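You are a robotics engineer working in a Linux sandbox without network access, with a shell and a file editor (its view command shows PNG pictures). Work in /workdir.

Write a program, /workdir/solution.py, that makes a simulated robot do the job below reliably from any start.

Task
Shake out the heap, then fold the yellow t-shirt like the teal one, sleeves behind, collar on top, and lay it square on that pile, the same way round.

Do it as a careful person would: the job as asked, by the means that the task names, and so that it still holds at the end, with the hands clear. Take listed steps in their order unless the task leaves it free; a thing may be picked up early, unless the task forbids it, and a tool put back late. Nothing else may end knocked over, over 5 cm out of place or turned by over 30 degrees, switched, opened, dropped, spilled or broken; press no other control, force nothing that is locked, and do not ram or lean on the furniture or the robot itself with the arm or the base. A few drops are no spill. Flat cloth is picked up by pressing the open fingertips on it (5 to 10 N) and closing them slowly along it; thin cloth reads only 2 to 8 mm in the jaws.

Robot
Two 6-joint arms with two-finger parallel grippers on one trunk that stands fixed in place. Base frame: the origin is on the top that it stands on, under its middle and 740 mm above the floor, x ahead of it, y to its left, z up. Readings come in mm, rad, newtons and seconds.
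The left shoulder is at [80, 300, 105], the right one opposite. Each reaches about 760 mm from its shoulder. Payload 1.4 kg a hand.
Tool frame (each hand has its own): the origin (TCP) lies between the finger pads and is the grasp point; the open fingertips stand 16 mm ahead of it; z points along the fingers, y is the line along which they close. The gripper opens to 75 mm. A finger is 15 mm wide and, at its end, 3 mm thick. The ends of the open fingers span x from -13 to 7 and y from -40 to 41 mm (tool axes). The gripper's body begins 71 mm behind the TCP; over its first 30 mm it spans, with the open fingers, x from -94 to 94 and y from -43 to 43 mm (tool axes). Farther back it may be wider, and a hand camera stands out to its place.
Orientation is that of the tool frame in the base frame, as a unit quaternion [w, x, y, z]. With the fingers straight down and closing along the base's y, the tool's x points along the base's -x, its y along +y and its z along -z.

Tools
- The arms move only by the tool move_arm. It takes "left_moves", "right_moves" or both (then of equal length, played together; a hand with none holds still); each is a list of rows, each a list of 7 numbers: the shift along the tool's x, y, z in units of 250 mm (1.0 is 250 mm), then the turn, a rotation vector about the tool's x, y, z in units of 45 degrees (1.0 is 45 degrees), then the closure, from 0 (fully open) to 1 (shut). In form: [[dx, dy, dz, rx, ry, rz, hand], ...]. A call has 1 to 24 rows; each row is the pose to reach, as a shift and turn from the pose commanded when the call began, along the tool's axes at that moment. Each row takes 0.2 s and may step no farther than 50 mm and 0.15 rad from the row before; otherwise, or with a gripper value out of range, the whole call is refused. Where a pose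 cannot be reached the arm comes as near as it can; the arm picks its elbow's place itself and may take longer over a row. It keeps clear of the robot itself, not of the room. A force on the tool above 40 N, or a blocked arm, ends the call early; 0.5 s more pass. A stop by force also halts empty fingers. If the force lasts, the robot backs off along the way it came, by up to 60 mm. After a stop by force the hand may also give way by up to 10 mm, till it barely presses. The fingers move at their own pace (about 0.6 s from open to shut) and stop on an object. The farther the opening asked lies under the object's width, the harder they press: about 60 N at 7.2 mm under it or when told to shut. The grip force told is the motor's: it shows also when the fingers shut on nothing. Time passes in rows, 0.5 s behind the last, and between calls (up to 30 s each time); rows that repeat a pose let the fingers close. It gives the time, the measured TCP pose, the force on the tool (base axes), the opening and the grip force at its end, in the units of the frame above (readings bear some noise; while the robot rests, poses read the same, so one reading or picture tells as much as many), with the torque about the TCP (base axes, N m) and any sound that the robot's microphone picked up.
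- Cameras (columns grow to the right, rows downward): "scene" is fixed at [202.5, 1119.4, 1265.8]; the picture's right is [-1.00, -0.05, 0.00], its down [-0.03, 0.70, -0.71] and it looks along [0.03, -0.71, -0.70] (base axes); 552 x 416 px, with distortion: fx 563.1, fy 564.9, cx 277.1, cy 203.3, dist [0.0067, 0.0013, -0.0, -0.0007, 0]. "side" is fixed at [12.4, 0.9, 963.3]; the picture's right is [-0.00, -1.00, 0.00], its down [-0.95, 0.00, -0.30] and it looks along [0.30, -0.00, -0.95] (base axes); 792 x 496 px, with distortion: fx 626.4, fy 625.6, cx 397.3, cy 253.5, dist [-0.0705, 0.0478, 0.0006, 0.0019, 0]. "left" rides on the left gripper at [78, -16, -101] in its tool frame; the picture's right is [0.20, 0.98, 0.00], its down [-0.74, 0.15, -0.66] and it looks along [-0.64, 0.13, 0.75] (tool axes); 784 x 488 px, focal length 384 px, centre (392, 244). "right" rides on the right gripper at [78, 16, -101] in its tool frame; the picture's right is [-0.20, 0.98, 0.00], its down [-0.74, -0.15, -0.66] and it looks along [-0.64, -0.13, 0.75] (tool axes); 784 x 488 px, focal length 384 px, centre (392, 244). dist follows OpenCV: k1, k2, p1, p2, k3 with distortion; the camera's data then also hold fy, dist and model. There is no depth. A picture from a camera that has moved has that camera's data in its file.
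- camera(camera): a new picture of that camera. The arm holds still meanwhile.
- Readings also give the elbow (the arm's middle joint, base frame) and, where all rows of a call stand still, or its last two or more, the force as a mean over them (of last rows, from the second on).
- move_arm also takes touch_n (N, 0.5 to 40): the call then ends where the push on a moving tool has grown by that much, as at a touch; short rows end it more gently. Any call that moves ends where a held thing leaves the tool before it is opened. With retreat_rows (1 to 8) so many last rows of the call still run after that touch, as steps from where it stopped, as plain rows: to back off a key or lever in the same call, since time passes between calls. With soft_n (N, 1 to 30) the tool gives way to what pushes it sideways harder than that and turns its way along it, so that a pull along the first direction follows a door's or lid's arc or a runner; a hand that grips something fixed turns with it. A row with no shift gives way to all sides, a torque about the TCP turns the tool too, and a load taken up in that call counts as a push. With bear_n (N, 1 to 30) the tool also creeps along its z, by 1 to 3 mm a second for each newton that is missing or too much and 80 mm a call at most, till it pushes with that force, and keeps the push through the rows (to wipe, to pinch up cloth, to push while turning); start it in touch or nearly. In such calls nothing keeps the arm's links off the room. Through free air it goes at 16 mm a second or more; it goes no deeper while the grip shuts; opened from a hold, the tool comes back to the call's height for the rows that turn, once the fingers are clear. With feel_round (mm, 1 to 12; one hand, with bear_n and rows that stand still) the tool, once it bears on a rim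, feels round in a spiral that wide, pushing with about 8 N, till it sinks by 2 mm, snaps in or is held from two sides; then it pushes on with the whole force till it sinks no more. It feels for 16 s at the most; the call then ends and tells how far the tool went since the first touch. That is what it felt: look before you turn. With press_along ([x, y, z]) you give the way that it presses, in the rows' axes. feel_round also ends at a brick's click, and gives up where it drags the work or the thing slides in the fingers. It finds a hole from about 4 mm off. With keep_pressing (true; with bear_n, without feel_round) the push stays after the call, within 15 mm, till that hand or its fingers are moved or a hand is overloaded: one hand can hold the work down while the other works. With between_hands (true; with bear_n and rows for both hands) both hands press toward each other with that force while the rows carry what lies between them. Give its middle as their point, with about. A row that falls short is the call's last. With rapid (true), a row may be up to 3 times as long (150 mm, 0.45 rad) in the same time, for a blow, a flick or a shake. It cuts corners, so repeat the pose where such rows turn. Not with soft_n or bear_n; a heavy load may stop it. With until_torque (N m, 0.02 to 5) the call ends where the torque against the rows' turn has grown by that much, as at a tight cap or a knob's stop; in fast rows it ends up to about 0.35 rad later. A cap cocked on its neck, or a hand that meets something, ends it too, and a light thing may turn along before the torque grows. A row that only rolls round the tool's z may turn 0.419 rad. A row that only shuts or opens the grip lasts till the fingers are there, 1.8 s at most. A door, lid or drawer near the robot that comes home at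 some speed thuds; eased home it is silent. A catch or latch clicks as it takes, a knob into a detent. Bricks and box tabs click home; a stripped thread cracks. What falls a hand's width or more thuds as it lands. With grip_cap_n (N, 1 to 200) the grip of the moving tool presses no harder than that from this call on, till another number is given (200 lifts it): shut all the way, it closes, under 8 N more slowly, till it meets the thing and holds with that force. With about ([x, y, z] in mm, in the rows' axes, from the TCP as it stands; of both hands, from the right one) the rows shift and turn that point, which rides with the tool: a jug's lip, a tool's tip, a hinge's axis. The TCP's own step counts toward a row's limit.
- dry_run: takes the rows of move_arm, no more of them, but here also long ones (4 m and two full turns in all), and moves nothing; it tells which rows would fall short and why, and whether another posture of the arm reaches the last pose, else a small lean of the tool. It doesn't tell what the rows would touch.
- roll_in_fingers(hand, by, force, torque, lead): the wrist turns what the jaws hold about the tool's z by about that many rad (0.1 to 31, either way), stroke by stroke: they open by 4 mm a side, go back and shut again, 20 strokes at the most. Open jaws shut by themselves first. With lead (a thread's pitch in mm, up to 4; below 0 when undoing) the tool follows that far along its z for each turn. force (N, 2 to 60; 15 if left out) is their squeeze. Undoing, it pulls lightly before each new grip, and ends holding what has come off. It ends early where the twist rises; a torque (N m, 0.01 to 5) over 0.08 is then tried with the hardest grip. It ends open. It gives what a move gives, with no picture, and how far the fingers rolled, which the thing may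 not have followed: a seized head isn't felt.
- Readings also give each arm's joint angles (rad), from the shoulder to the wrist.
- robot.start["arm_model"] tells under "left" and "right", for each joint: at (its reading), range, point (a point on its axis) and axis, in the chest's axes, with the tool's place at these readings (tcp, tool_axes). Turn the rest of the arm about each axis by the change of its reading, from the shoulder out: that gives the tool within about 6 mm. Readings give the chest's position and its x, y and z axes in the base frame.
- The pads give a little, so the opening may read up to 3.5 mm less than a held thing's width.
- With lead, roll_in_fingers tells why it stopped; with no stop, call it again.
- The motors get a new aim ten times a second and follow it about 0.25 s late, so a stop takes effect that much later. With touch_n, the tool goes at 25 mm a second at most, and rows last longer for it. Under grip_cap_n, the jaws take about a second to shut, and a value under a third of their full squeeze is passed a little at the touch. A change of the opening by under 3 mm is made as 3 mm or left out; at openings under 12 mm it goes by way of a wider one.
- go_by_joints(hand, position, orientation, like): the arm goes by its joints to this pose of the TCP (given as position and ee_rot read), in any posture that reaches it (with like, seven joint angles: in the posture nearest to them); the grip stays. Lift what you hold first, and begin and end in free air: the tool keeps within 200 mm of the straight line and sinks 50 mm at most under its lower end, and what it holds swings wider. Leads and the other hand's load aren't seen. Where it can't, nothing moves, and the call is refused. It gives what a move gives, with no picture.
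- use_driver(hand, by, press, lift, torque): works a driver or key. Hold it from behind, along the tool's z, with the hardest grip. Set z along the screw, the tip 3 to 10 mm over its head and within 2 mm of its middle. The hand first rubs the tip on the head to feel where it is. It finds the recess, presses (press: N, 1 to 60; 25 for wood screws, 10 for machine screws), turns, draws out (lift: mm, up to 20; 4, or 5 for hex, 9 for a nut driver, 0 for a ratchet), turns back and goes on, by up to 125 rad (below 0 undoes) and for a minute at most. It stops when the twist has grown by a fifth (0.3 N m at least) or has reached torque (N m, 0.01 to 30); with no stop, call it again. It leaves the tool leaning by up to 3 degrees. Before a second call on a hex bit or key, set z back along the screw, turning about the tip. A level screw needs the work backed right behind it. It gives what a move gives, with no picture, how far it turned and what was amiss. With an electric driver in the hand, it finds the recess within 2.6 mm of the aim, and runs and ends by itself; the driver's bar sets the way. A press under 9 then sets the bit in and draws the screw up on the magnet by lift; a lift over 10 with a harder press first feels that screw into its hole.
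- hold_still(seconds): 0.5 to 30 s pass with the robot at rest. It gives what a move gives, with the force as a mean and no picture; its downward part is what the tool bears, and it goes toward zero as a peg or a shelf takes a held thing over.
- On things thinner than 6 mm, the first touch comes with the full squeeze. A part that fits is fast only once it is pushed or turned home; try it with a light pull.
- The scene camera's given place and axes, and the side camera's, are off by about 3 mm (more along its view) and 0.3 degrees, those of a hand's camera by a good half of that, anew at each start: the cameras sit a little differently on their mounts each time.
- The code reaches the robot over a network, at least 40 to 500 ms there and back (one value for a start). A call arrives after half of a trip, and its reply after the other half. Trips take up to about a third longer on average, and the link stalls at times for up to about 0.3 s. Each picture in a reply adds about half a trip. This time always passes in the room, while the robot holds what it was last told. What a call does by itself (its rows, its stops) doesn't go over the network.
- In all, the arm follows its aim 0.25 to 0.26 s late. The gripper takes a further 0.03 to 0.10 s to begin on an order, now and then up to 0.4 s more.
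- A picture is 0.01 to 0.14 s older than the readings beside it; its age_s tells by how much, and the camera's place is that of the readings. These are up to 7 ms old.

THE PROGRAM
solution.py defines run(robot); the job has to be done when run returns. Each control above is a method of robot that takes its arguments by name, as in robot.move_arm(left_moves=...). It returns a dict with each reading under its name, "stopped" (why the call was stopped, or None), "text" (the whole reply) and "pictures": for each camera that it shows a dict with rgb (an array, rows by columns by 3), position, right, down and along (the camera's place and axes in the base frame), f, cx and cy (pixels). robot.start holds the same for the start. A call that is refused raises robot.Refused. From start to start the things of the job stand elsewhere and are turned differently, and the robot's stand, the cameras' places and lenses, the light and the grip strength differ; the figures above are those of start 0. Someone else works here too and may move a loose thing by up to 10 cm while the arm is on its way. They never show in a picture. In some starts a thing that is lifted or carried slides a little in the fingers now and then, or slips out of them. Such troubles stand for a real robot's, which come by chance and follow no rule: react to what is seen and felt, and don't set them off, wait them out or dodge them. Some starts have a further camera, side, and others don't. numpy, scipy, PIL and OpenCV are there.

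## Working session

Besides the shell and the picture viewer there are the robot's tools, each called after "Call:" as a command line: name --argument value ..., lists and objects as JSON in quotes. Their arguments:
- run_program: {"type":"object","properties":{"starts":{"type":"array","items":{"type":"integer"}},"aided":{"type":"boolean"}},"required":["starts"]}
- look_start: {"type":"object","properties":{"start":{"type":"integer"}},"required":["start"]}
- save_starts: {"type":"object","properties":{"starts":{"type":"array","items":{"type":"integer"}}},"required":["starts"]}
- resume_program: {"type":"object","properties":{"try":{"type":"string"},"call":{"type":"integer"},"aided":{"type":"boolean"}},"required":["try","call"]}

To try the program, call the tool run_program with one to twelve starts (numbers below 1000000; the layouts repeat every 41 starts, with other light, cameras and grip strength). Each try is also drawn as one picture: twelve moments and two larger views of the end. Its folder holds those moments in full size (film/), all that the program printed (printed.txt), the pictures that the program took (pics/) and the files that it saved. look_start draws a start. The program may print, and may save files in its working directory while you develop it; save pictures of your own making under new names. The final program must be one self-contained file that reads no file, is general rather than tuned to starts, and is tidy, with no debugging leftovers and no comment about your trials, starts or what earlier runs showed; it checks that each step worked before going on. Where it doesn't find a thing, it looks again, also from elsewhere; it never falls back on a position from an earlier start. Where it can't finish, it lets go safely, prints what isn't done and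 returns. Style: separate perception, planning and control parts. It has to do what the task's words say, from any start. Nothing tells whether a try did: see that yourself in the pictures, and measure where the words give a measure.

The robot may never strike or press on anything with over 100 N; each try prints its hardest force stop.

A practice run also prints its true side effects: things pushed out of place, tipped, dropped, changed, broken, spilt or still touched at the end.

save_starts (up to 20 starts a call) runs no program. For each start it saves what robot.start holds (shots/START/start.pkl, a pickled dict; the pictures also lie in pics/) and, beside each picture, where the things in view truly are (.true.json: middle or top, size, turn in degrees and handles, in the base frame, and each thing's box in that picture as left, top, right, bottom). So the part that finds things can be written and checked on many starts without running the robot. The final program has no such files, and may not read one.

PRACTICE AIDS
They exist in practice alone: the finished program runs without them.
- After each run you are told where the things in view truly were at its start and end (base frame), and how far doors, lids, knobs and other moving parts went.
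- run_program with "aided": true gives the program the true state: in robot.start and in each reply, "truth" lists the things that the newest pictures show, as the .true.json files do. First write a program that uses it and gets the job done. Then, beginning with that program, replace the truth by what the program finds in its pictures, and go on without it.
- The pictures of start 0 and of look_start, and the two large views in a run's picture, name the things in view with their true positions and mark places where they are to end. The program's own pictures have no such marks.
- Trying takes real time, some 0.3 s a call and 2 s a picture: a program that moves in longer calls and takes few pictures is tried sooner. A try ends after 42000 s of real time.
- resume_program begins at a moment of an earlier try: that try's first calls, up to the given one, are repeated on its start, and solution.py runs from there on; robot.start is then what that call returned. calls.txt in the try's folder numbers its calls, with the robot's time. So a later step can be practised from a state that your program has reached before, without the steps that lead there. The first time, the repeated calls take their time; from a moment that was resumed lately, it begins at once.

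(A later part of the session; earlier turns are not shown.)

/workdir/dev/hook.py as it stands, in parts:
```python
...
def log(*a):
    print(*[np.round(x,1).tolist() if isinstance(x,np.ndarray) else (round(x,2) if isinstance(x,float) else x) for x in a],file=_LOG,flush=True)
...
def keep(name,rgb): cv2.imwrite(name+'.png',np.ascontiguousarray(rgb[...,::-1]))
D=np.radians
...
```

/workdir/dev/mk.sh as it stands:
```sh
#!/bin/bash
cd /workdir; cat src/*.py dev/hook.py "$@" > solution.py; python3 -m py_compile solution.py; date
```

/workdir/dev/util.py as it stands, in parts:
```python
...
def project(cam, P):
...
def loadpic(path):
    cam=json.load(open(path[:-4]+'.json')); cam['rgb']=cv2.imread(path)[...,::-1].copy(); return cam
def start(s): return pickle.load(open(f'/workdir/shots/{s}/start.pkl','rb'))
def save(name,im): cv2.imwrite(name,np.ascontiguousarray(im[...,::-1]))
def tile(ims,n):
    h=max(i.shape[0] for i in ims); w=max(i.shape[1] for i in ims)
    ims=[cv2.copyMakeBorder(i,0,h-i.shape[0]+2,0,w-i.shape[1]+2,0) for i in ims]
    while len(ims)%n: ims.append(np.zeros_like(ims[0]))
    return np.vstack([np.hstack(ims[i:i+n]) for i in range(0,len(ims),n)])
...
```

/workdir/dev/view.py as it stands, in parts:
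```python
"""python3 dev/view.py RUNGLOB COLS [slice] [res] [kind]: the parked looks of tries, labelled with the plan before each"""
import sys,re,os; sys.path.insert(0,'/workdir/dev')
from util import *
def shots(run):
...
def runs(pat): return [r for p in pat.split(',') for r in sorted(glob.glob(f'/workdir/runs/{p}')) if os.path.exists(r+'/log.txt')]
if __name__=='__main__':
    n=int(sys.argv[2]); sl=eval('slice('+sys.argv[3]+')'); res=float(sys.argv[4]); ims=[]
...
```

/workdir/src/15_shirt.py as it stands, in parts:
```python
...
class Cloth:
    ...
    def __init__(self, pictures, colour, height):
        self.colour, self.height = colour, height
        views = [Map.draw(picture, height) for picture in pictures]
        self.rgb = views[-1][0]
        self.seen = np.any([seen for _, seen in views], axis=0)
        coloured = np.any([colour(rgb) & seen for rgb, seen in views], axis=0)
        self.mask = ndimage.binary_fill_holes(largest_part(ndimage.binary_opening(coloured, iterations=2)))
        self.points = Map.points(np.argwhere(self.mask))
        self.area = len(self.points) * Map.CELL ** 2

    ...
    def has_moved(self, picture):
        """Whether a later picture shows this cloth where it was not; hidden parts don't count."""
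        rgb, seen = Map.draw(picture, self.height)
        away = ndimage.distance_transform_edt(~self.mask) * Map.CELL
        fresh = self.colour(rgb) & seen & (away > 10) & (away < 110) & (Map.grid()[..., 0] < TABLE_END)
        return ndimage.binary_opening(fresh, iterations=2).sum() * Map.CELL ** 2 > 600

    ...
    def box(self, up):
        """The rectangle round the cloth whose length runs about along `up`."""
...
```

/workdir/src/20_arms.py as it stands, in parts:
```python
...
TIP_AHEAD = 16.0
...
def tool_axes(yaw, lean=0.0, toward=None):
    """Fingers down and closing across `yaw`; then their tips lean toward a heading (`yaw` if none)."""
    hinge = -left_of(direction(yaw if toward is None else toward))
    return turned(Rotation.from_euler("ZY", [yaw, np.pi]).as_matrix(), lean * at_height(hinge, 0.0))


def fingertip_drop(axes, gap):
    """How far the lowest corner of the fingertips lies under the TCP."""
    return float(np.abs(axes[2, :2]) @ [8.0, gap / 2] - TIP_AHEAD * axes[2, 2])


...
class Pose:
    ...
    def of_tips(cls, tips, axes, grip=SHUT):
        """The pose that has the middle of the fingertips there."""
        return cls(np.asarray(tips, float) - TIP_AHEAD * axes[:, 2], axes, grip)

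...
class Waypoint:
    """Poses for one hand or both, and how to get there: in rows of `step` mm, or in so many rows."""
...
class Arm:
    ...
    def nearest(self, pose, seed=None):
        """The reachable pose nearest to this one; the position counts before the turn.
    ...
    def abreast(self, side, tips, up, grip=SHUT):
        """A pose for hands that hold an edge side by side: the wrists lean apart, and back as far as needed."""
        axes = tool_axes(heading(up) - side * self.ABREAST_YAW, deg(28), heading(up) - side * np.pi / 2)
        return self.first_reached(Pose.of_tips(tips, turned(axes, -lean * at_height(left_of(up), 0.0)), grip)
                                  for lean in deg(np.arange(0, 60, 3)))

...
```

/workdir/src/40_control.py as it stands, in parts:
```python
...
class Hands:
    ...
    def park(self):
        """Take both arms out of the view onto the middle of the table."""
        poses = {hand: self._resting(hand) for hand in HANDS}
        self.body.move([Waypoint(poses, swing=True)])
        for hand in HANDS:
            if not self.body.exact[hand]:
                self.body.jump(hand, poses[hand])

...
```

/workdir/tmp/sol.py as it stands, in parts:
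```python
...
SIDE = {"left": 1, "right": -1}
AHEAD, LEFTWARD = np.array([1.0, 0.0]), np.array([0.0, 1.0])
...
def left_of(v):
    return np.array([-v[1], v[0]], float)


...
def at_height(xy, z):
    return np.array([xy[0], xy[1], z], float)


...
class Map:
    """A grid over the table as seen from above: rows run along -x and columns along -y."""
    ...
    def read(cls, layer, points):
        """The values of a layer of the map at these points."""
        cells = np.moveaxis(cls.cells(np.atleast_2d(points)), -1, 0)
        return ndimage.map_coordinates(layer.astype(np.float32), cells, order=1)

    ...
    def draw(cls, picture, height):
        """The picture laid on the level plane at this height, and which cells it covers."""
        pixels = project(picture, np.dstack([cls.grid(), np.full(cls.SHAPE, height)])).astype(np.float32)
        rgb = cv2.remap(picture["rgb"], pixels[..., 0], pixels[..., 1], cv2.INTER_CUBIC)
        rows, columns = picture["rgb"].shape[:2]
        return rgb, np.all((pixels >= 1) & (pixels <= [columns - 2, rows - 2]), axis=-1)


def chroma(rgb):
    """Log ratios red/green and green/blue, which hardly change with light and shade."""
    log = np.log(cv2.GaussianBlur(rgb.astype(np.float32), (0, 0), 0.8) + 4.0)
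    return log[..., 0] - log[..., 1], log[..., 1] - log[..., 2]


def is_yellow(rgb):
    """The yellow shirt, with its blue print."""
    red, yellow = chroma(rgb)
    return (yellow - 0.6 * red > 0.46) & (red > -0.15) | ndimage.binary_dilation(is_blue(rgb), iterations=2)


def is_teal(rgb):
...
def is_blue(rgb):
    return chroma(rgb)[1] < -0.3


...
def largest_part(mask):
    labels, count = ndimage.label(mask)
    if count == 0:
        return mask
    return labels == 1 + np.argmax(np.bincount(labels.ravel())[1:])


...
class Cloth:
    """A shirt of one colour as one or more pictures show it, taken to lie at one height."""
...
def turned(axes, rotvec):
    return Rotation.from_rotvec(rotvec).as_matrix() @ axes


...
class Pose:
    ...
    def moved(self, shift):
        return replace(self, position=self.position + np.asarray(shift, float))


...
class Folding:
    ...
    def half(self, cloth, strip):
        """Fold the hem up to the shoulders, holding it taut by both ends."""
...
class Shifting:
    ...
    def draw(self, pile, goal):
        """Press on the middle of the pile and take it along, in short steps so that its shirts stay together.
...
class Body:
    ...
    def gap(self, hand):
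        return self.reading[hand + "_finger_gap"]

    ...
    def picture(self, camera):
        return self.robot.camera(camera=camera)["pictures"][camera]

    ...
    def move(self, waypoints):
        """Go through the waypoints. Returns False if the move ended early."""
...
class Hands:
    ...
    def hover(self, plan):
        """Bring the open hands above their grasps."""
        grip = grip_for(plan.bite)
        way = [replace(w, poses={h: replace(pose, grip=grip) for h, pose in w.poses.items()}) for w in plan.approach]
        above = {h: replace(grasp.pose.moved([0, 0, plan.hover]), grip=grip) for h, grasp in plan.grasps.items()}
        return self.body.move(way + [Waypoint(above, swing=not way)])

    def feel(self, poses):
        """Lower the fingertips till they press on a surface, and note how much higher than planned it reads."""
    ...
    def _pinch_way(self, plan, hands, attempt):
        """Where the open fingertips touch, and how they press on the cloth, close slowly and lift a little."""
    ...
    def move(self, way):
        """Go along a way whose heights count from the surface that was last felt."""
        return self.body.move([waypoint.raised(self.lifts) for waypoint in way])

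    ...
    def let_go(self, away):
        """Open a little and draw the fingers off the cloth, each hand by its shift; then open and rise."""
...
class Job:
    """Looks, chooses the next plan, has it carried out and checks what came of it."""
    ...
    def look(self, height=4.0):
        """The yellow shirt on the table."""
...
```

View /workdir/tmp/a.png

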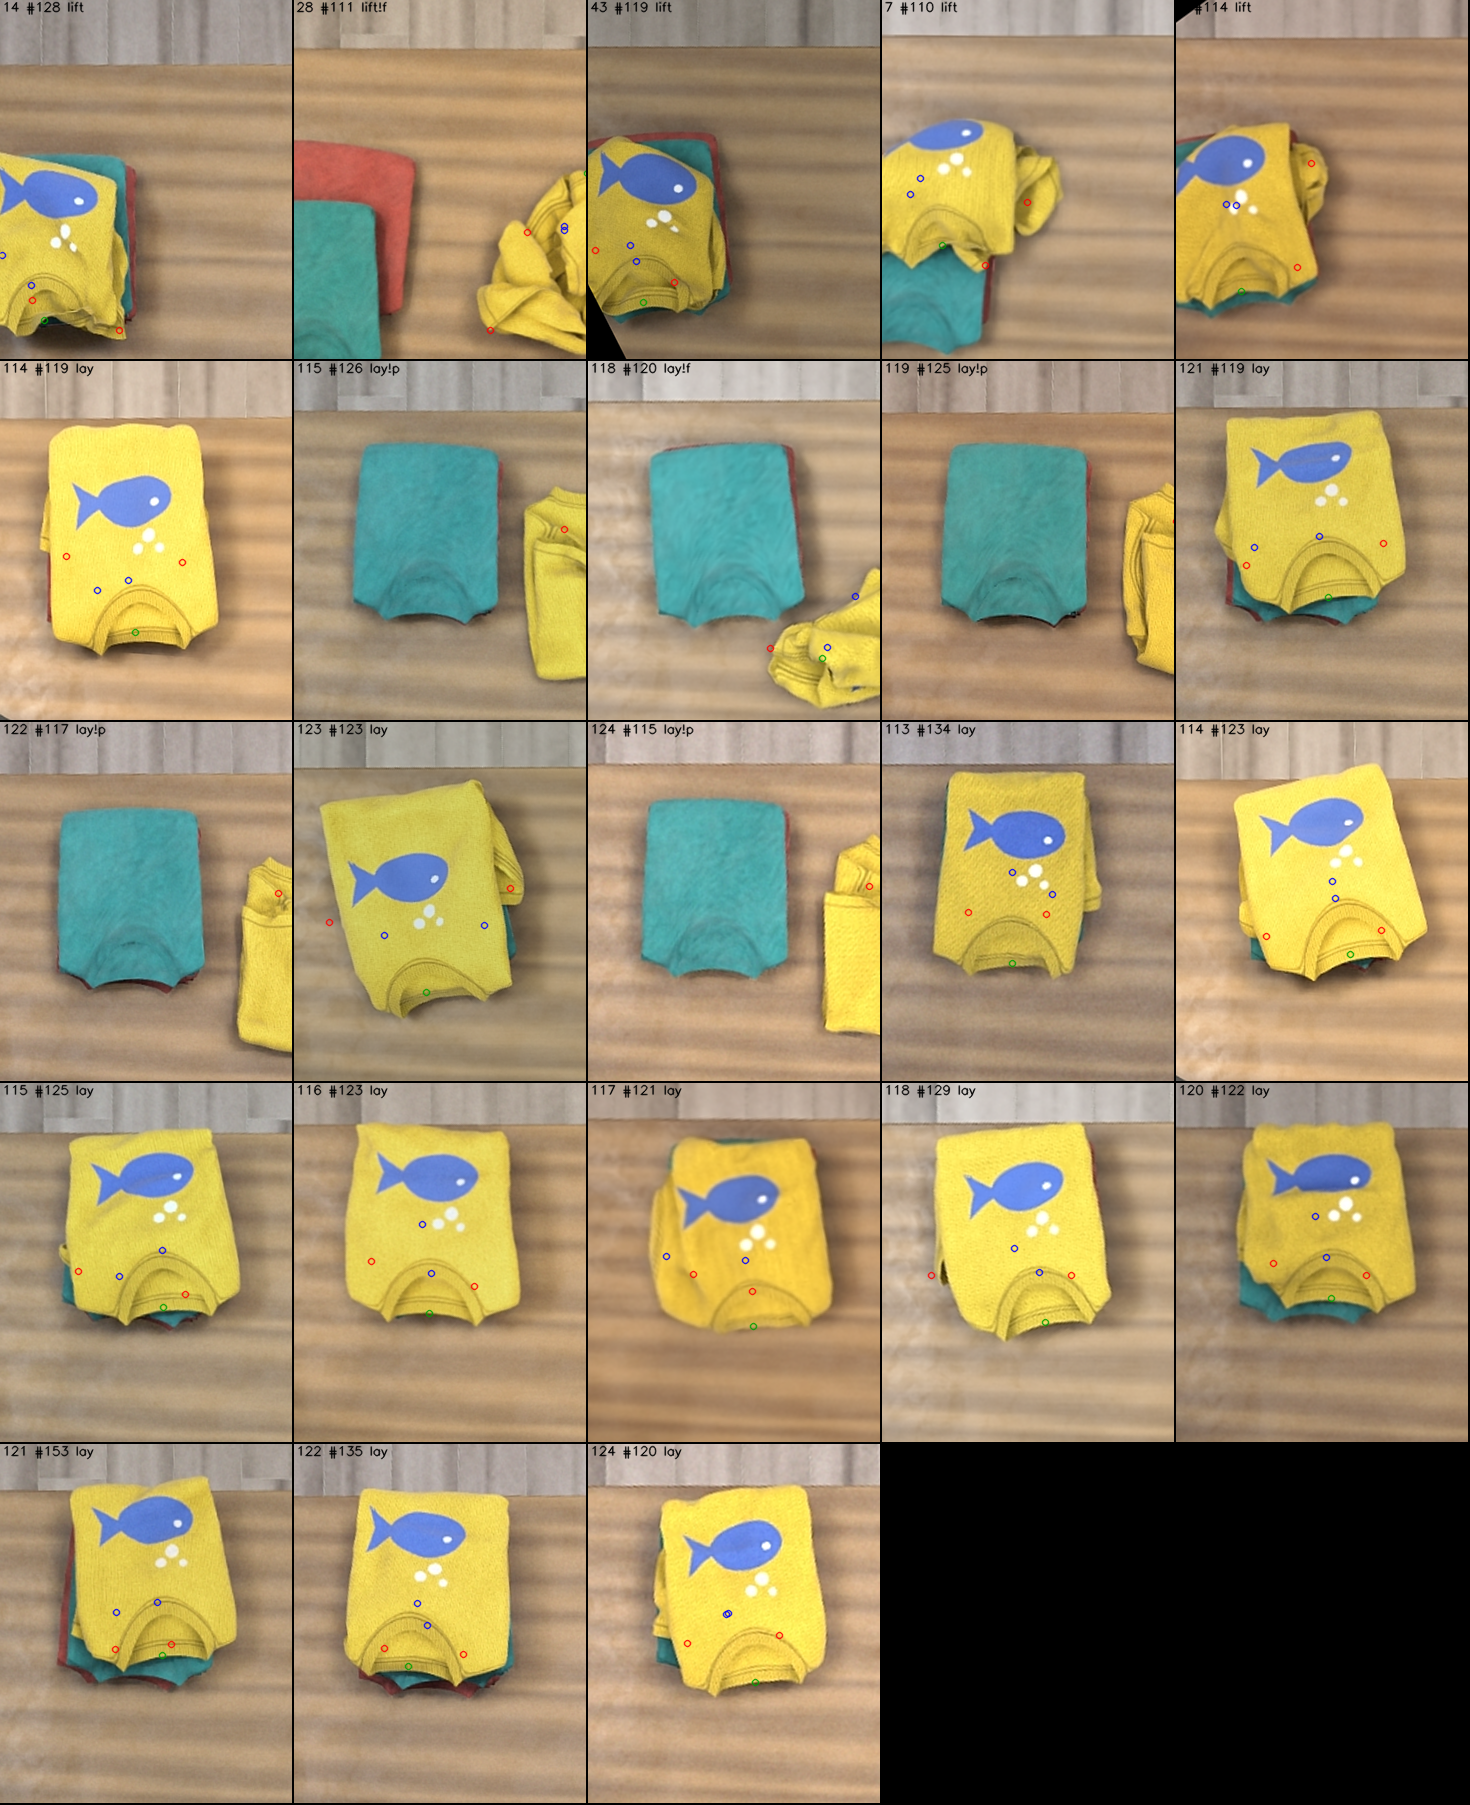

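```bash
cd /workdir && grep -E "top=" runs/055_start124/log.txt | awk '{print $1,$6}' | tr '\n' ' ' | sed 's/top=//g'; echo; grep -E "^PLAN|^#" runs/055_start124/log.txt | awk '/^PLAN/{printf "%s:%d ", n, s; n=$2; s=0} /real/{s+=$4} END{print n, s}'; grep -A14 -m1 "PLAN half" runs/055_start126/log.txt | cut -c1-200; grep -B3 "PLAN half" runs/055_start126/log.txt | grep own | cut -c1-200; python3 dev/view.py "055_start114" 5 "0,10" 2.4; cp tmp/a.png tmp/b.png; python3 dev/view.py "055_start126" 6 "0,6" 1.8 f
```

```text
#4 111.0 #6 111.0 #13 41.0 #15 41.0 #25 33.0 #28 33.0 #38 33.0 #40 33.0 #48 26.0 #50 26.0 #52 26.0 #57 51.0 #64 43.0 #66 43.0 #71 53.0 #78 40.0 #81 40.0 #89 42.0 #92 42.0 #99 41.0 #102 41.0 #105 41.0 #113 41.0 #116 41.0 #118 41.0 #121 41.0 #126 98.0 #129 100.0 #133 77.0 #136 77.0 #152 77.0 #155 77.0 #169 77.0 #172 77.0 #174 77.0 
:6 drag:153 ends:210 ends:256 hem:246 corner:164 sleeve:291 corner:113 sleeve:221 half:202 fetch:214 lay 780
PLAN half True {'left': ([151.0, 48.0], -102, 28), 'right': ([151.0, -106.0], 102, 28)}
#78 t=None cam side open=0.48 top=50.0 own=[[144, -53, 17], [150, 27, 24], [443, -30, 24], [494, -43, 23]] neck=[550, -10, -18]
#79 t=193.6 real 21 move_arm n=8 | l [151, 47, 19] gap 46.4/0 F [-1, 5, 15] | r [150, -106, 28] gap 47.2/1 F [0, -6, 25] 
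feel True {'l': -0.7, 'r': 8.1}
#80 t=196.1 real 44 move_arm n=8 | l [172, 49, 28] gap 4.7/37 F [0, 2, -2] | r [169, -107, 38] gap 0.0/43 F [0, 1, -2] 
#81 t=198.5 real 47 move_arm n=8 | r [158, -106, 27] gap 47.2/0 F [-1, -6, 25] 
feel True {'r': 7.3}
#82 t=201.0 real 46 move_arm n=8 | r [177, -108, 37] gap 0.0/44 F [-2, 1, -2] 
#83 t=203.4 real 43 move_arm n=8 | r [166, -106, 28] gap 47.2/0 F [-1, -6, 24] 
feel True {'r': 7.6}
#84 t=205.9 real 47 move_arm n=8 | r [183, -108, 34] gap 0.0/40 F [-1, -1, -1] 
pinch False [4.7, 0.0]
#85 t=207.3 real 26 move_arm n=3 | r [185, -107, 37] gap 45.2/0 F [-1, 1, -1] 
#86 t=208.8 real 34 move_arm n=3 | r [188, -107, 108] gap 45.2/0 F [-1, 0, -2] 
#87 t=209.9 real 18 move_arm n=1 | l [155, 46, 40] gap 4.7/36 F [1, -1, 0] 
```

View /workdir/tmp/b.png

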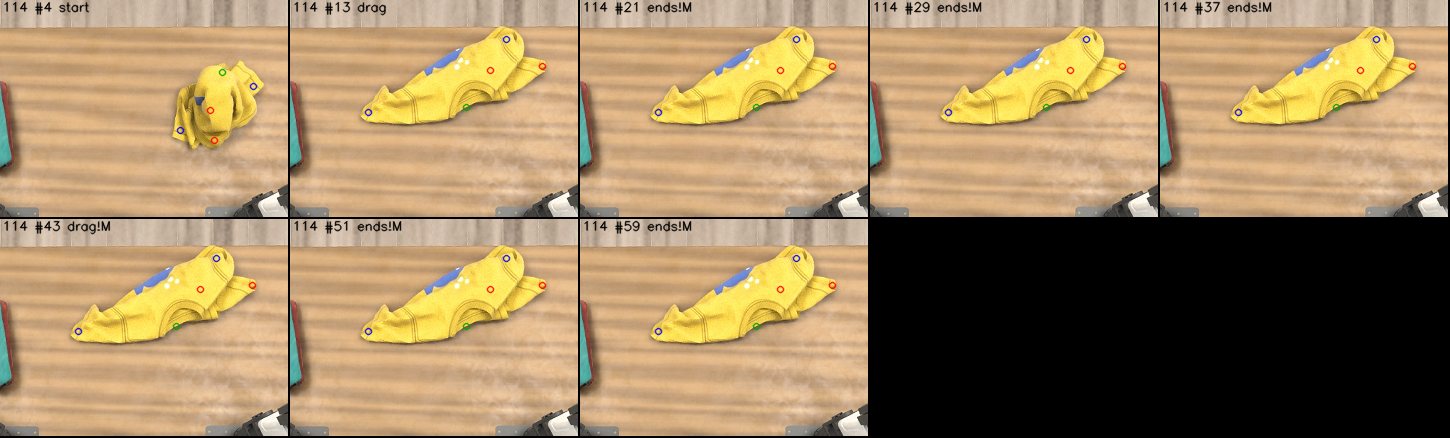

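View /workdir/tmp/a.png

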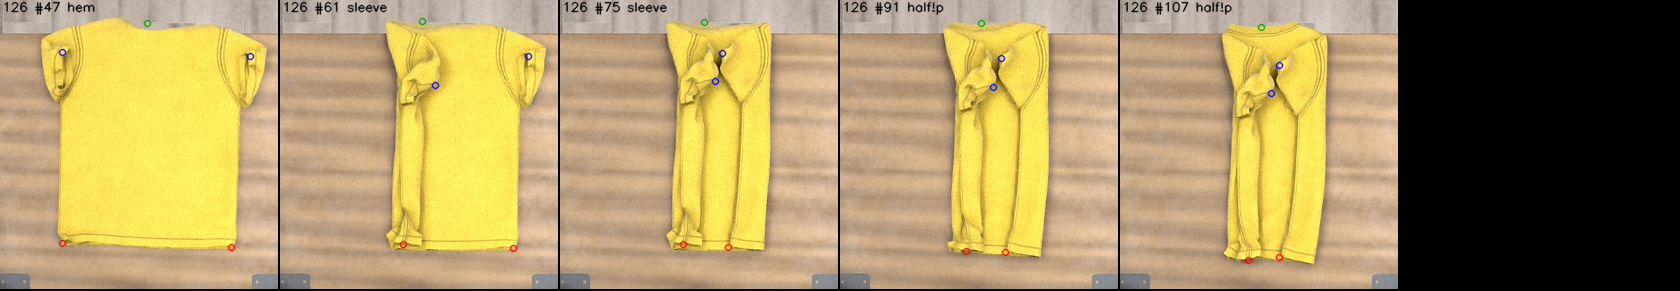

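```bash
cd /workdir && cat dev/util.py | head -40; cat src/*.py > tmp/sol.py; cat > tmp/mv.py <<'E'
import sys; sys.path.insert(0,'/workdir/dev'); sys.path.insert(0,'/workdir/tmp')
from view import *
import sol as S_
S=shots('/workdir/runs/055_start114')
a=[o for o in S if o['n']==13][0]; b=S[S.index(a)+1]
A,B=loadpic(a['f']),loadpic(b['f'])
c=S_.Cloth([A],S_.is_yellow,4.0); rgb,seen=S_.Map.draw(B,4.0)
m=S_.is_yellow(rgb)&seen&~c.mask
o=rgb.copy(); o[m]=(255,0,255)
save('/workdir/tmp/a.png',np.hstack([rgb[:,250:],o[:,250:]]))
r,y=S_.chroma(rgb); k=y-0.6*r
print(np.percentile(k[m],[10,50,90]),np.percentile(k[c.mask],[2,10,50,90]),np.percentile(k[seen&~c.mask],[10,50,90,99]))
E
python3 tmp/mv.py
```

```text
import numpy as np, cv2, pickle, json, glob
def project(cam, P):
    P=np.asarray(P,float)-np.asarray(cam['position'],float)
    z=P@np.asarray(cam['along'],float); x=P@np.asarray(cam['right'],float)/z; y=P@np.asarray(cam['down'],float)/z
    if 'dist' in cam:
        k1,k2,p1,p2,k3=cam['dist']; r2=x*x+y*y
        g=1+k1*r2+k2*r2*r2+k3*r2**3
        x,y=x*g+2*p1*x*y+p2*(r2+2*x*x), y*g+p1*(r2+2*y*y)+2*p2*x*y
    u=cam['f']*x+cam['cx']; v=cam.get('fy',cam['f'])*y+cam['cy']
    u=np.where(z>1,u,-1e4)
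    return np.stack([u,v],-1)
def ortho(cam,z=0,xr=(-150,650),yr=(-600,850),res=1.0,grid=False):
    xs=np.arange(xr[1],xr[0],-res); ys=np.arange(yr[1],yr[0],-res)
    X,Y=np.meshgrid(xs,ys,indexing='ij')
    uv=project(cam,np.stack([X,Y,np.full_like(X,z)],-1)).astype(np.float32)
    im=cv2.remap(cam['rgb'],uv[...,0],uv[...,1],cv2.INTER_CUBIC)
    if grid:
        im=im.copy()
        for x in range(-200,1000,100):
            r=int((xr[1]-x)/res)
            if 0<=r<im.shape[0]:
                im[r,::4]=(0,0,255); cv2.putText(im,str(x),(2,r),0,0.4,(255,0,0),1)
        for y in range(-1000,1000,100):
            c=int((yr[1]-y)/res)
            if 0<=c<im.shape[1]:
                im[::4,c]=(0,0,255); cv2.putText(im,str(y),(c,12),0,0.4,(255,0,0),1)
    return im
def loadpic(path):
    cam=json.load(open(path[:-4]+'.json')); cam['rgb']=cv2.imread(path)[...,::-1].copy(); return cam
def start(s): return pickle.load(open(f'/workdir/shots/{s}/start.pkl','rb'))
def save(name,im): cv2.imwrite(name,np.ascontiguousarray(im[...,::-1]))
def tile(ims,n):
    h=max(i.shape[0] for i in ims); w=max(i.shape[1] for i in ims)
    ims=[cv2.copyMakeBorder(i,0,h-i.shape[0]+2,0,w-i.shape[1]+2,0) for i in ims]
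    while len(ims)%n: ims.append(np.zeros_like(ims[0]))
    return np.vstack([np.hstack(ims[i:i+n]) for i in range(0,len(ims),n)])
def truth(s,name):
    for cam in ('side','scene'):
        for t in json.load(open(f'/workdir/shots/{s}/pics/000_{cam}.true.json'))['things']:
            if name in t['name']: return t
[-0.3184133  -0.26411667  0.47705262] [0.0093401  0.04740028 0.88576889 0.96461737] [0.02062197 0.12179956 0.17927036 0.40741092]
```

View /workdir/tmp/a.png

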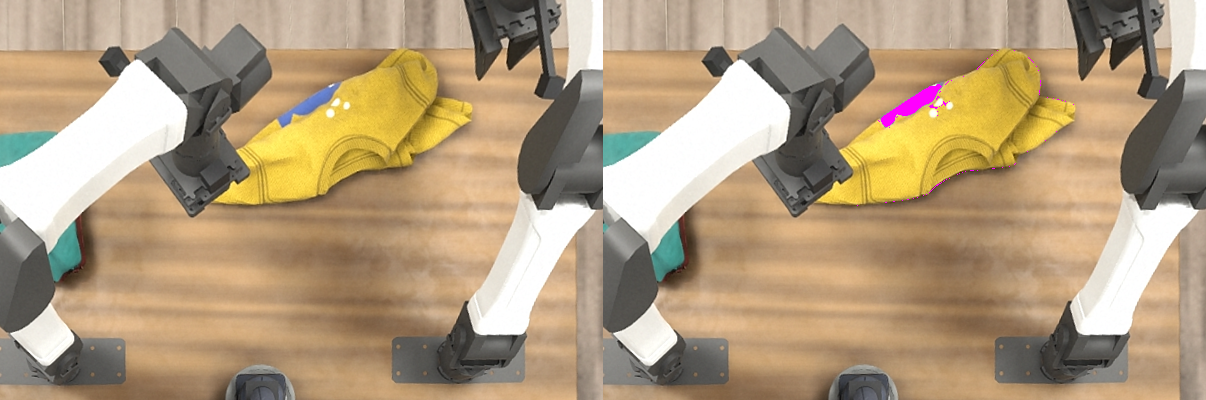

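```bash
cd /workdir && cp -r src old/src_055 && python3 - <<'E'
import re
p='src/10_vision.py'; s=open(p).read()
s=s.replace('''    red, yellow = chroma(rgb)
    return (yellow - 0.6 * red > 0.46) & (red > -0.15) | ndimage.binary_dilation(is_blue(rgb), iterations=2)
''','''    red, yellow = chroma(rgb)
    plain, blue = (yellow - 0.6 * red > 0.46) & (red > -0.15), is_blue(rgb)
    return plain | ndimage.binary_closing(plain | blue, iterations=4) & ndimage.binary_dilation(blue, iterations=6)
''')
open(p,'w').write(s)
p='src/15_shirt.py'; s=open(p).read()
s=s.replace('''        coloured = np.any([colour(rgb) & seen for rgb, seen in views], axis=0)
        self.mask = ndimage.binary_fill_holes(largest_part(ndimage.binary_opening(coloured, iterations=2)))
''','''        self.coloured = np.any([colour(rgb) & seen for rgb, seen in views], axis=0)
        self.mask = ndimage.binary_fill_holes(largest_part(ndimage.binary_opening(self.coloured, iterations=2)))
''')
s=s.replace('''fresh = self.colour(rgb) & seen & (away > 10)''','''fresh = self.colour(rgb) & seen & ~self.coloured & (away > 10)''')
open(p,'w').write(s)
E
cat src/*.py > tmp/sol.py; python3 tmp/mv.py
cat > dev/e34.py <<'E'
def _do(job):
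    b,H=job.body,job.hands
    for k,(tilt,draw,deeper,press) in enumerate(((0,1,0,1),(6,1,0,1),(-6,1,0,1),(0,0,18,1),(0,1,0,0.4))):
        cloth=job.look(8.0); plan=job.folding.half(cloth,cloth.box(AHEAD))
        g=plan.grasps['right']
        pose=replace(g.pose.moved(at_height(deeper*g.inward,0)),axes=turned(g.pose.axes,-D(tilt)*at_height(left_of(g.inward),0)))
        plan=replace(plan,grasps={'right':replace(g,pose=pose)},draw=plan.draw*draw)
        H.hover(plan)
        arm=b.arms['right']; pd=arm.pressing_depth
        touch,way=H._pinch_way(plan,['right'],0)
        t0=np.array(b.reading['right_wrist_torque'])
        H.feel(touch); log('V',tilt,draw,deeper,press,'torque',np.round(t0,2).tolist(),b.reading['right_wrist_torque'])
        if k==0: keep('c0',b.picture('right')['rgb']); keep('s0',b.picture('side')['rgb'])
        arm.pressing_depth=lambda p: press*pd(p)
        touch,way=H._pinch_way(plan,['right'],0); del arm.pressing_depth
        H.move(way[:2]); keep(f'h{k}',b.picture('right')['rgb'])
        H.move(way[2:]); keep(f'e{k}',b.picture('right')['rgb'])
        log('V gap',b.gap('right'))
        H.let_go({'right':-24*g.inward})
Job.do=_do
E
dev/mk.sh dev/e34.py; sed -n 74,79p runs/055_start126/calls.txt | cut -c1-100
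```

```text
[0.41522639 0.47800417 0.53195083] [-0.26934319  0.02788076  0.87942427  0.96333444] [0.02098741 0.1219552  0.17915048 0.40516722]
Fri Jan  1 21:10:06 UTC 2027
74 183.4 s move_arm
75 183.7 s camera
76 188.0 s move_arm
77 190.6 s move_arm
78 190.9 s camera
79 193.6 s move_arm
```

Call:
resume_program --try "055_start126" --call 75 --aided true

```text
start 126: the program ran to its end; ended at 293 s after 58 calls; force stops 0; side effects: none; picture: runs/056_start126/film.png
truly, at the start (base frame, mm): yellow t-shirt middle [333.0, -221.0, 32.0], its own corners (two of the hem, then the upper outer ends) [[254.0, -225.0, 1.0], [326.0, -216.0, 1.0], [382.0, -319.0, 1.0], [278.0, -144.0, 1.0]], the middle of its top edge [417.0, -243.0, 5.0], 20% lying open; folded teal t-shirt middle [259.0, 434.0, 31.0], turned 96.0 degrees; folded red t-shirt middle [259.0, 427.0, 10.0], turned 94.0 degrees
truly, at the end (base frame, mm): yellow t-shirt middle [363.0, -29.0, 10.0], its own corners (two of the hem, then the upper outer ends) [[145.0, -55.0, 17.0], [150.0, 28.0, 24.0], [443.0, -30.0, 24.0], [494.0, -43.0, 23.0]], the middle of its top edge [550.0, -10.0, -18.0], 48% lying open; folded teal t-shirt middle [259.0, 434.0, 31.0], turned 96.0 degrees; folded red t-shirt middle [259.0, 427.0, 10.0], turned 94.0 degrees
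The yellow t-shirt lies folded on the pile.
```

```bash
cd /workdir && grep -E "^V|feel" runs/056_start126/log.txt; python3 - <<'E'
import sys; sys.path.insert(0,'dev')
from util import *
d='runs/056_start126/'
L=lambda n: cv2.imread(d+n+'.png')[...,::-1]
ims=[L(n)[150:,200:620] for n in ('c0','h0','e0','h1','e1','h2','e2','e3')]
save('tmp/a.png',tile(ims,4))
E
```

```text
feel True {'r': 7.7}
V 0 1 0 1 torque [-0.05, -0.01, 0.05] [-0.49, 0.72, 0.21]
V gap 0.0
feel True {'r': 9.8}
V 6 1 0 1 torque [-0.06, -0.02, 0.03] [-0.65, 0.86, 0.12]
V gap 0.0
feel True {'r': 9.3}
V -6 1 0 1 torque [-0.04, 0.02, 0.04] [-0.31, -0.49, -0.19]
V gap 0.0
feel True {'r': 7.4}
V 0 0 18 1 torque [-0.06, 0.0, 0.0] [-0.44, 0.76, 0.18]
V gap 0.0
feel True {'r': 8.2}
V 0 1 0 0.4 torque [-0.01, 0.06, 0.06] [-0.55, 0.73, 0.25]
V gap 0.0
```

View /workdir/tmp/a.png

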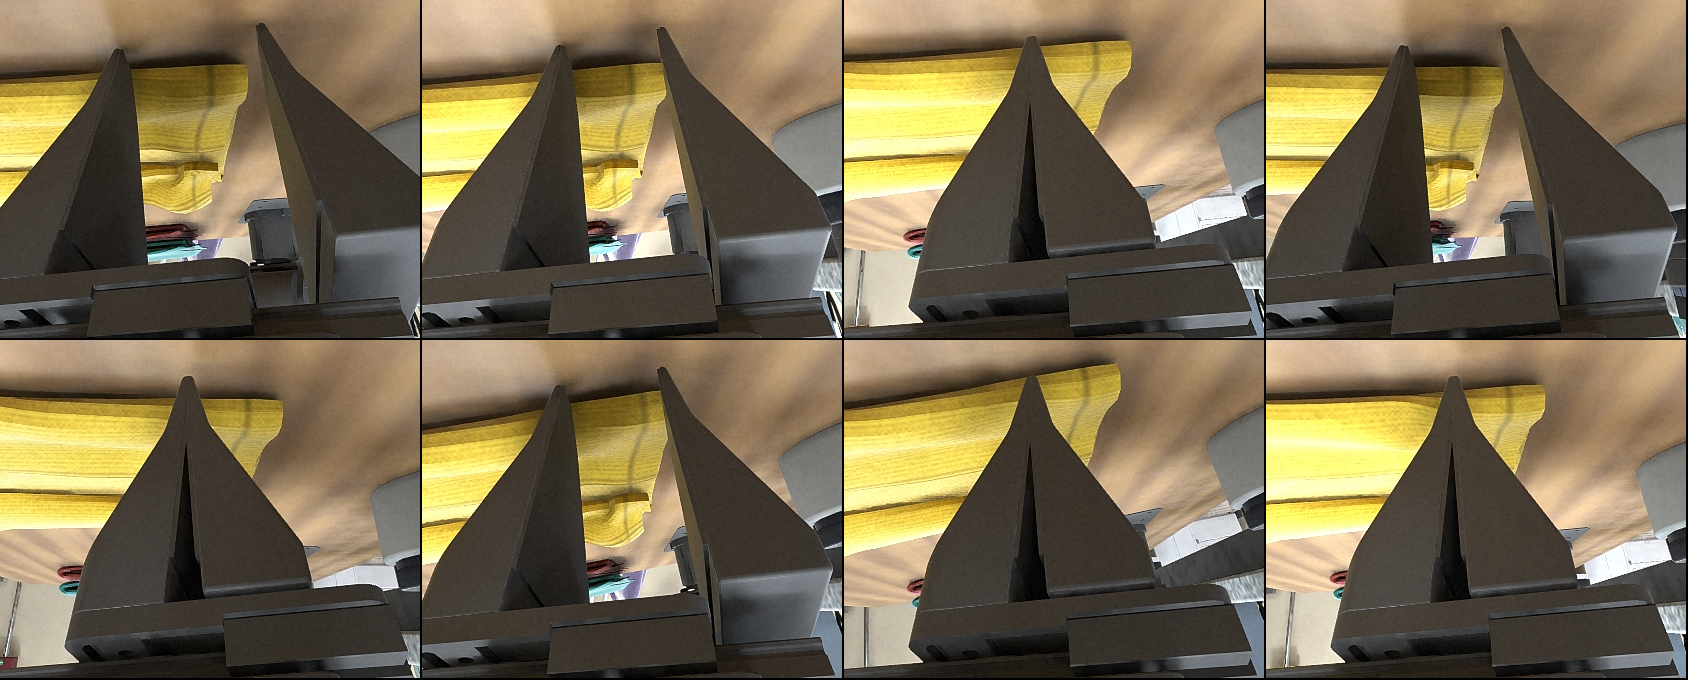

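```bash
cd /workdir && cat > dev/e35.py <<'E'
def _do(job):
    b,H=job.body,job.hands; out=[]
    H.park(); ref=b.picture('side'); sc=b.picture('scene')
    def rec(hand,name,cams):
        r=b.reading
        out.append(dict(hand=hand,name=name,q=r[hand+'_joint angles'],pos=r[hand+'_position'],rot=r[hand+'_ee_rot'],F=r[hand+'_ft_force'],cmd=b.pose[hand].position,pics={c:b.picture(c) for c in cams}))
    for hand,s in SIDE.items():
        arm=b.arms[hand]
        def lean(x,y,yaw,l,toward): return Pose.of_tips([x,y,0.],tool_axes(D(yaw),D(l),D(toward)))
        P={'hem':arm.abreast(s,np.array([172.,-8+s*72,0]),AHEAD),
           'end':arm.abreast(s,np.array([490.,120+s*75,0]),AHEAD),
           'mid':arm.abreast(s,np.array([300.,120+s*75,0]),AHEAD),
           'corner':lean(160,-s*110,0,30,-s*90),
           'corner2':lean(160,0,0,30,-s*90),
           'far':lean(490,110 if s>0 else 20,0,35,-s*10),
           'roll':lean(400,110 if s>0 else 20,s*50,35,-s*30),
           'out':lean(250,190 if s>0 else -380,-s*20,35,-s*10)}
        for name,p in P.items():
            p=arm.nearest(p.moved([0,0,fingertip_drop(p.axes,0)+TIP_AHEAD*p.axes[2,2]]))[1]
            b.move([Waypoint({hand:p.moved([0,0,130])},swing=True),Waypoint({hand:p.moved([0,0,130])},rows=2)]); rec(hand,name+' high',[hand,'side'])
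            b.move([Waypoint({hand:p.moved([0,0,28])},rows=4),Waypoint({hand:p.moved([0,0,28])},rows=1)]); rec(hand,name+' low',[hand,'side','scene'])
            H.feel({hand:p}); rec(hand,name+' touch',[hand,'side'])
            b.move([Waypoint({hand:p.moved([0,0,130])})])
        H.park()
    pickle.dump(dict(ref=ref,scene=sc,out=out,model=b.robot.start['arm_model'],chest=b.robot.start['chest position']),open('cal.pkl','wb'))
Job.do=_do
E
grep -n "joint" runs/055_start126/printed.txt | head -2; python3 -c "
import pickle; s=pickle.load(open('/workdir/shots/3/start.pkl','rb')); print(list(s.keys())); print(s['arm_model']['left'])"; dev/mk.sh dev/e35.py
```

```text
['stopped', 'text', 'time', 'left_position', 'left_ee_rot', 'left_ft_force', 'left_wrist_torque', 'left_finger_gap', 'left_finger_force', 'left_joint angles', 'left_elbow', 'right_position', 'right_ee_rot', 'right_ft_force', 'right_wrist_torque', 'right_finger_gap', 'right_finger_force', 'right_joint angles', 'right_elbow', 'chest position', 'chest axes', 'pictures', 'arm_model']
{'at': [0.00768, 0.43022, 0.0, 1.34844, 1.37497, 1.56521, 0.01082], 'range': [[-2.58309, 3.01942], [-1.53589, 2.05949], [0.0, 0.0], [0.03491, 3.05433], [-1.53589, 1.53589], [0.03491, 3.10669], [-2.05949, 2.05949]], 'point': [[60.0, 300.0, -40.9], [80.0, 299.8, 0.0], [80.0, 299.8, 0.0], [190.1, 299.0, 240.0], [442.2, 297.0, 248.1], [480.8, 296.7, 173.6], [440.9, 296.8, 138.8]], 'axis': [[0.0, 0.0, -1.0], [0.0078, 1.0, 0.0], [0.0, 0.0, 0.0], [0.0078, 1.0, 0.0], [0.0078, 1.0, 0.0], [0.9999, -0.0078, -0.012], [0.0121, 0.0055, 0.9999]], 'slides': [False, False, False, False, False, False, False], 'tcp': [395.3, 296.0, 8.4], 'tool_axes': [[-0.9999, -0.003, 0.0121], [-0.003, 1.0, -0.0055], [-0.0121, -0.0055, -0.9999]]}
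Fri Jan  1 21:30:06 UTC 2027
```

Call:
run_program --starts '[126,113,115,116,120,121,124,125]' --aided true

```text
start 126: the program ran to its end; ended at 214 s after 187 calls; force stops 0; side effects: none; picture: runs/057_start126/film.png
truly, at the start (base frame, mm): yellow t-shirt middle [333.0, -221.0, 32.0], its own corners (two of the hem, then the upper outer ends) [[254.0, -225.0, 1.0], [326.0, -216.0, 1.0], [382.0, -319.0, 1.0], [278.0, -144.0, 1.0]], the middle of its top edge [417.0, -243.0, 5.0], 20% lying open; folded teal t-shirt middle [259.0, 434.0, 31.0], turned 96.0 degrees; folded red t-shirt middle [259.0, 427.0, 10.0], turned 94.0 degrees
truly, at the end (base frame, mm): yellow t-shirt middle [333.0, -221.0, 32.0], its own corners (two of the hem, then the upper outer ends) [[254.0, -225.0, 1.0], [326.0, -216.0, 1.0], [382.0, -319.0, 1.0], [278.0, -144.0, 1.0]], the middle of its top edge [417.0, -243.0, 5.0], 20% lying open; folded teal t-shirt middle [259.0, 434.0, 31.0], turned 96.0 degrees; folded red t-shirt middle [259.0, 427.0, 10.0], turned 94.0 degrees
The yellow t-shirt lies folded on the pile.

start 113: the program ran to its end; ended at 162 s after 187 calls; force stops 0; side effects: none; picture: runs/057_start113/film.png
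truly, at the start (base frame, mm): yellow t-shirt middle [333.0, -221.0, 32.0], its own corners (two of the hem, then the upper outer ends) [[254.0, -225.0, 1.0], [326.0, -216.0, 1.0], [382.0, -319.0, 1.0], [278.0, -144.0, 1.0]], the middle of its top edge [417.0, -243.0, 5.0], 20% lying open; folded teal t-shirt middle [351.0, 460.0, 31.0], turned 89.0 degrees; folded red t-shirt middle [353.0, 459.0, 10.0], turned 86.0 degrees
truly, at the end (base frame, mm): yellow t-shirt middle [333.0, -221.0, 32.0], its own corners (two of the hem, then the upper outer ends) [[254.0, -225.0, 1.0], [326.0, -216.0, 1.0], [382.0, -319.0, 1.0], [278.0, -144.0, 1.0]], the middle of its top edge [417.0, -243.0, 5.0], 20% lying open; folded teal t-shirt middle [351.0, 460.0, 31.0], turned 89.0 degrees; folded red t-shirt middle [353.0, 459.0, 10.0], turned 86.0 degrees
The yellow t-shirt lies folded on the pile.

start 115: the program ran to its end; ended at 152 s after 187 calls; force stops 0; side effects: none; picture: runs/057_start115/film.png
truly, at the start (base frame, mm): yellow t-shirt middle [327.0, -139.0, 32.0], its own corners (two of the hem, then the upper outer ends) [[406.0, -135.0, 1.0], [334.0, -144.0, 1.0], [278.0, -41.0, 1.0], [382.0, -216.0, 1.0]], the middle of its top edge [243.0, -117.0, 5.0], 21% lying open; folded red t-shirt middle [205.0, 560.0, 10.0], turned 91.0 degrees; folded teal t-shirt middle [205.0, 565.0, 31.0], turned 93.0 degrees
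truly, at the end (base frame, mm): yellow t-shirt middle [327.0, -139.0, 32.0], its own corners (two of the hem, then the upper outer ends) [[406.0, -135.0, 1.0], [334.0, -144.0, 1.0], [278.0, -41.0, 1.0], [382.0, -216.0, 1.0]], the middle of its top edge [243.0, -117.0, 5.0], 21% lying open; folded teal t-shirt middle [205.0, 565.0, 31.0], turned 93.0 degrees; folded red t-shirt middle [205.0, 560.0, 10.0], turned 91.0 degrees; linen press cord middle [-246.0, 508.0, 134.0]
The yellow t-shirt lies folded on the pile.

start 116: the program ran to its end; ended at 234 s after 187 calls; force stops 0; side effects: none; picture: runs/057_start116/film.png
truly, at the start (base frame, mm): yellow t-shirt middle [327.0, -139.0, 32.0], its own corners (two of the hem, then the upper outer ends) [[406.0, -135.0, 1.0], [334.0, -144.0, 1.0], [278.0, -41.0, 1.0], [382.0, -216.0, 1.0]], the middle of its top edge [243.0, -117.0, 5.0], 21% lying open; folded red t-shirt middle [232.0, 532.0, 10.0], turned 70.0 degrees; folded teal t-shirt middle [230.0, 536.0, 31.0], turned 73.0 degrees
truly, at the end (base frame, mm): yellow t-shirt middle [327.0, -139.0, 32.0], its own corners (two of the hem, then the upper outer ends) [[406.0, -135.0, 1.0], [334.0, -144.0, 1.0], [278.0, -41.0, 1.0], [382.0, -216.0, 1.0]], the middle of its top edge [243.0, -117.0, 5.0], 21% lying open; folded teal t-shirt middle [230.0, 536.0, 31.0], turned 73.0 degrees; folded red t-shirt middle [232.0, 532.0, 10.0], turned 70.0 degrees
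The yellow t-shirt lies folded on the pile.

start 120: the program ran to its end; ended at 257 s after 187 calls; force stops 0; side effects: none; picture: runs/057_start120/film.png
truly, at the start (base frame, mm): yellow t-shirt middle [333.0, -221.0, 32.0], its own corners (two of the hem, then the upper outer ends) [[254.0, -225.0, 1.0], [326.0, -216.0, 1.0], [382.0, -319.0, 1.0], [278.0, -144.0, 1.0]], the middle of its top edge [417.0, -243.0, 5.0], 20% lying open; folded teal t-shirt middle [344.0, 441.0, 31.0], turned 109.0 degrees; folded red t-shirt middle [346.0, 435.0, 10.0], turned 106.0 degrees
truly, at the end (base frame, mm): yellow t-shirt middle [333.0, -221.0, 32.0], its own corners (two of the hem, then the upper outer ends) [[254.0, -225.0, 1.0], [326.0, -216.0, 1.0], [382.0, -319.0, 1.0], [278.0, -144.0, 1.0]], the middle of its top edge [417.0, -243.0, 5.0], 20% lying open; folded teal t-shirt middle [344.0, 441.0, 31.0], turned 109.0 degrees; folded red t-shirt middle [346.0, 435.0, 10.0], turned 106.0 degrees; linen press plug middle [-172.0, 500.0, 220.0], turned -90.0 degrees; iron cord middle [-226.0, 550.0, 176.0]
The yellow t-shirt lies folded on the pile.

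start 121: the program ran to its end; ended at 206 s after 187 calls; force stops 0; side effects: none; picture: runs/057_start121/film.png
truly, at the start (base frame, mm): yellow t-shirt middle [333.0, -221.0, 32.0], its own corners (two of the hem, then the upper outer ends) [[254.0, -225.0, 1.0], [326.0, -216.0, 1.0], [382.0, -319.0, 1.0], [278.0, -144.0, 1.0]], the middle of its top edge [417.0, -243.0, 5.0], 20% lying open; folded teal t-shirt middle [287.0, 433.0, 31.0], turned 100.0 degrees; folded red t-shirt middle [287.0, 424.0, 10.0], turned 97.0 degrees
truly, at the end (base frame, mm): yellow t-shirt middle [333.0, -221.0, 32.0], its own corners (two of the hem, then the upper outer ends) [[254.0, -225.0, 1.0], [326.0, -216.0, 1.0], [382.0, -319.0, 1.0], [278.0, -144.0, 1.0]], the middle of its top edge [417.0, -243.0, 5.0], 20% lying open; folded teal t-shirt middle [287.0, 433.0, 31.0], turned 100.0 degrees; folded red t-shirt middle [287.0, 424.0, 10.0], turned 97.0 degrees
The yellow t-shirt lies folded on the pile.

start 124: the program ran to its end; ended at 208 s after 187 calls; force stops 0; side effects: none; picture: runs/057_start124/film.png
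truly, at the start (base frame, mm): yellow t-shirt middle [333.0, -221.0, 32.0], its own corners (two of the hem, then the upper outer ends) [[254.0, -225.0, 1.0], [326.0, -216.0, 1.0], [382.0, -319.0, 1.0], [278.0, -144.0, 1.0]], the middle of its top edge [417.0, -243.0, 5.0], 20% lying open; folded teal t-shirt middle [330.0, 400.0, 31.0], turned 66.0 degrees; folded red t-shirt middle [332.0, 391.0, 10.0], turned 64.0 degrees
truly, at the end (base frame, mm): yellow t-shirt middle [333.0, -221.0, 32.0], its own corners (two of the hem, then the upper outer ends) [[254.0, -225.0, 1.0], [326.0, -216.0, 1.0], [382.0, -319.0, 1.0], [278.0, -144.0, 1.0]], the middle of its top edge [417.0, -243.0, 5.0], 20% lying open; folded teal t-shirt middle [330.0, 400.0, 31.0], turned 66.0 degrees; folded red t-shirt middle [332.0, 391.0, 10.0], turned 64.0 degrees; iron cord middle [-226.0, 550.0, 176.0]
The yellow t-shirt lies folded on the pile.

start 125: the program ran to its end; ended at 153 s after 187 calls; force stops 0; side effects: none; picture: runs/057_start125/film.png
truly, at the start (base frame, mm): yellow t-shirt middle [327.0, -139.0, 32.0], its own corners (two of the hem, then the upper outer ends) [[406.0, -135.0, 1.0], [334.0, -144.0, 1.0], [278.0, -41.0, 1.0], [382.0, -216.0, 1.0]], the middle of its top edge [243.0, -117.0, 5.0], 21% lying open; folded teal t-shirt middle [244.0, 514.0, 31.0], turned 95.0 degrees; folded red t-shirt middle [243.0, 508.0, 10.0], turned 92.0 degrees
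truly, at the end (base frame, mm): yellow t-shirt middle [327.0, -139.0, 32.0], its own corners (two of the hem, then the upper outer ends) [[406.0, -135.0, 1.0], [334.0, -144.0, 1.0], [278.0, -41.0, 1.0], [382.0, -216.0, 1.0]], the middle of its top edge [243.0, -117.0, 5.0], 21% lying open; folded teal t-shirt middle [244.0, 514.0, 31.0], turned 95.0 degrees; folded red t-shirt middle [243.0, 508.0, 10.0], turned 92.0 degrees
The yellow t-shirt lies folded on the pile.
```

```bash
cd /workdir && cat > tmp/cal0.py <<'E'
import sys; sys.path.insert(0,'/workdir/dev')
from util import *
from scipy.spatial.transform import Rotation as R
def axes(o):
    w,x,y,z=o['rot']; return R.from_quat([x,y,z,w]).as_matrix()
def tip(o): return np.array(o['pos'])+axes(o)@[-3,0,16]
if __name__=='__main__':
    ims=[]
    for s in sys.argv[1].split(','):
        d=pickle.load(open(f'/workdir/runs/057_start{s}/cal.pkl','rb'))
        for o in d['out']:
            if not o['name'].endswith(sys.argv[2]): continue
            p=o['pics']['side']; u,v=project(p,tip(o)); k=3; r=30
            M=np.array([[k,0,-k*(u-r)],[0,k,-k*(v-r)]],float)
            im=cv2.warpAffine(p['rgb'],M,(2*r*k,2*r*k),flags=cv2.INTER_CUBIC)
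            cv2.circle(im,(r*k,r*k),3,(255,0,0),1); cv2.putText(im,f"{s} {o['hand'][0]} {o['name']}",(2,11),0,0.4,(0,0,255),1); ims.append(im)
    save('/workdir/tmp/a.png',tile(ims,8))
E
python3 tmp/cal0.py 126,120 low
```

```text
(no output)
```

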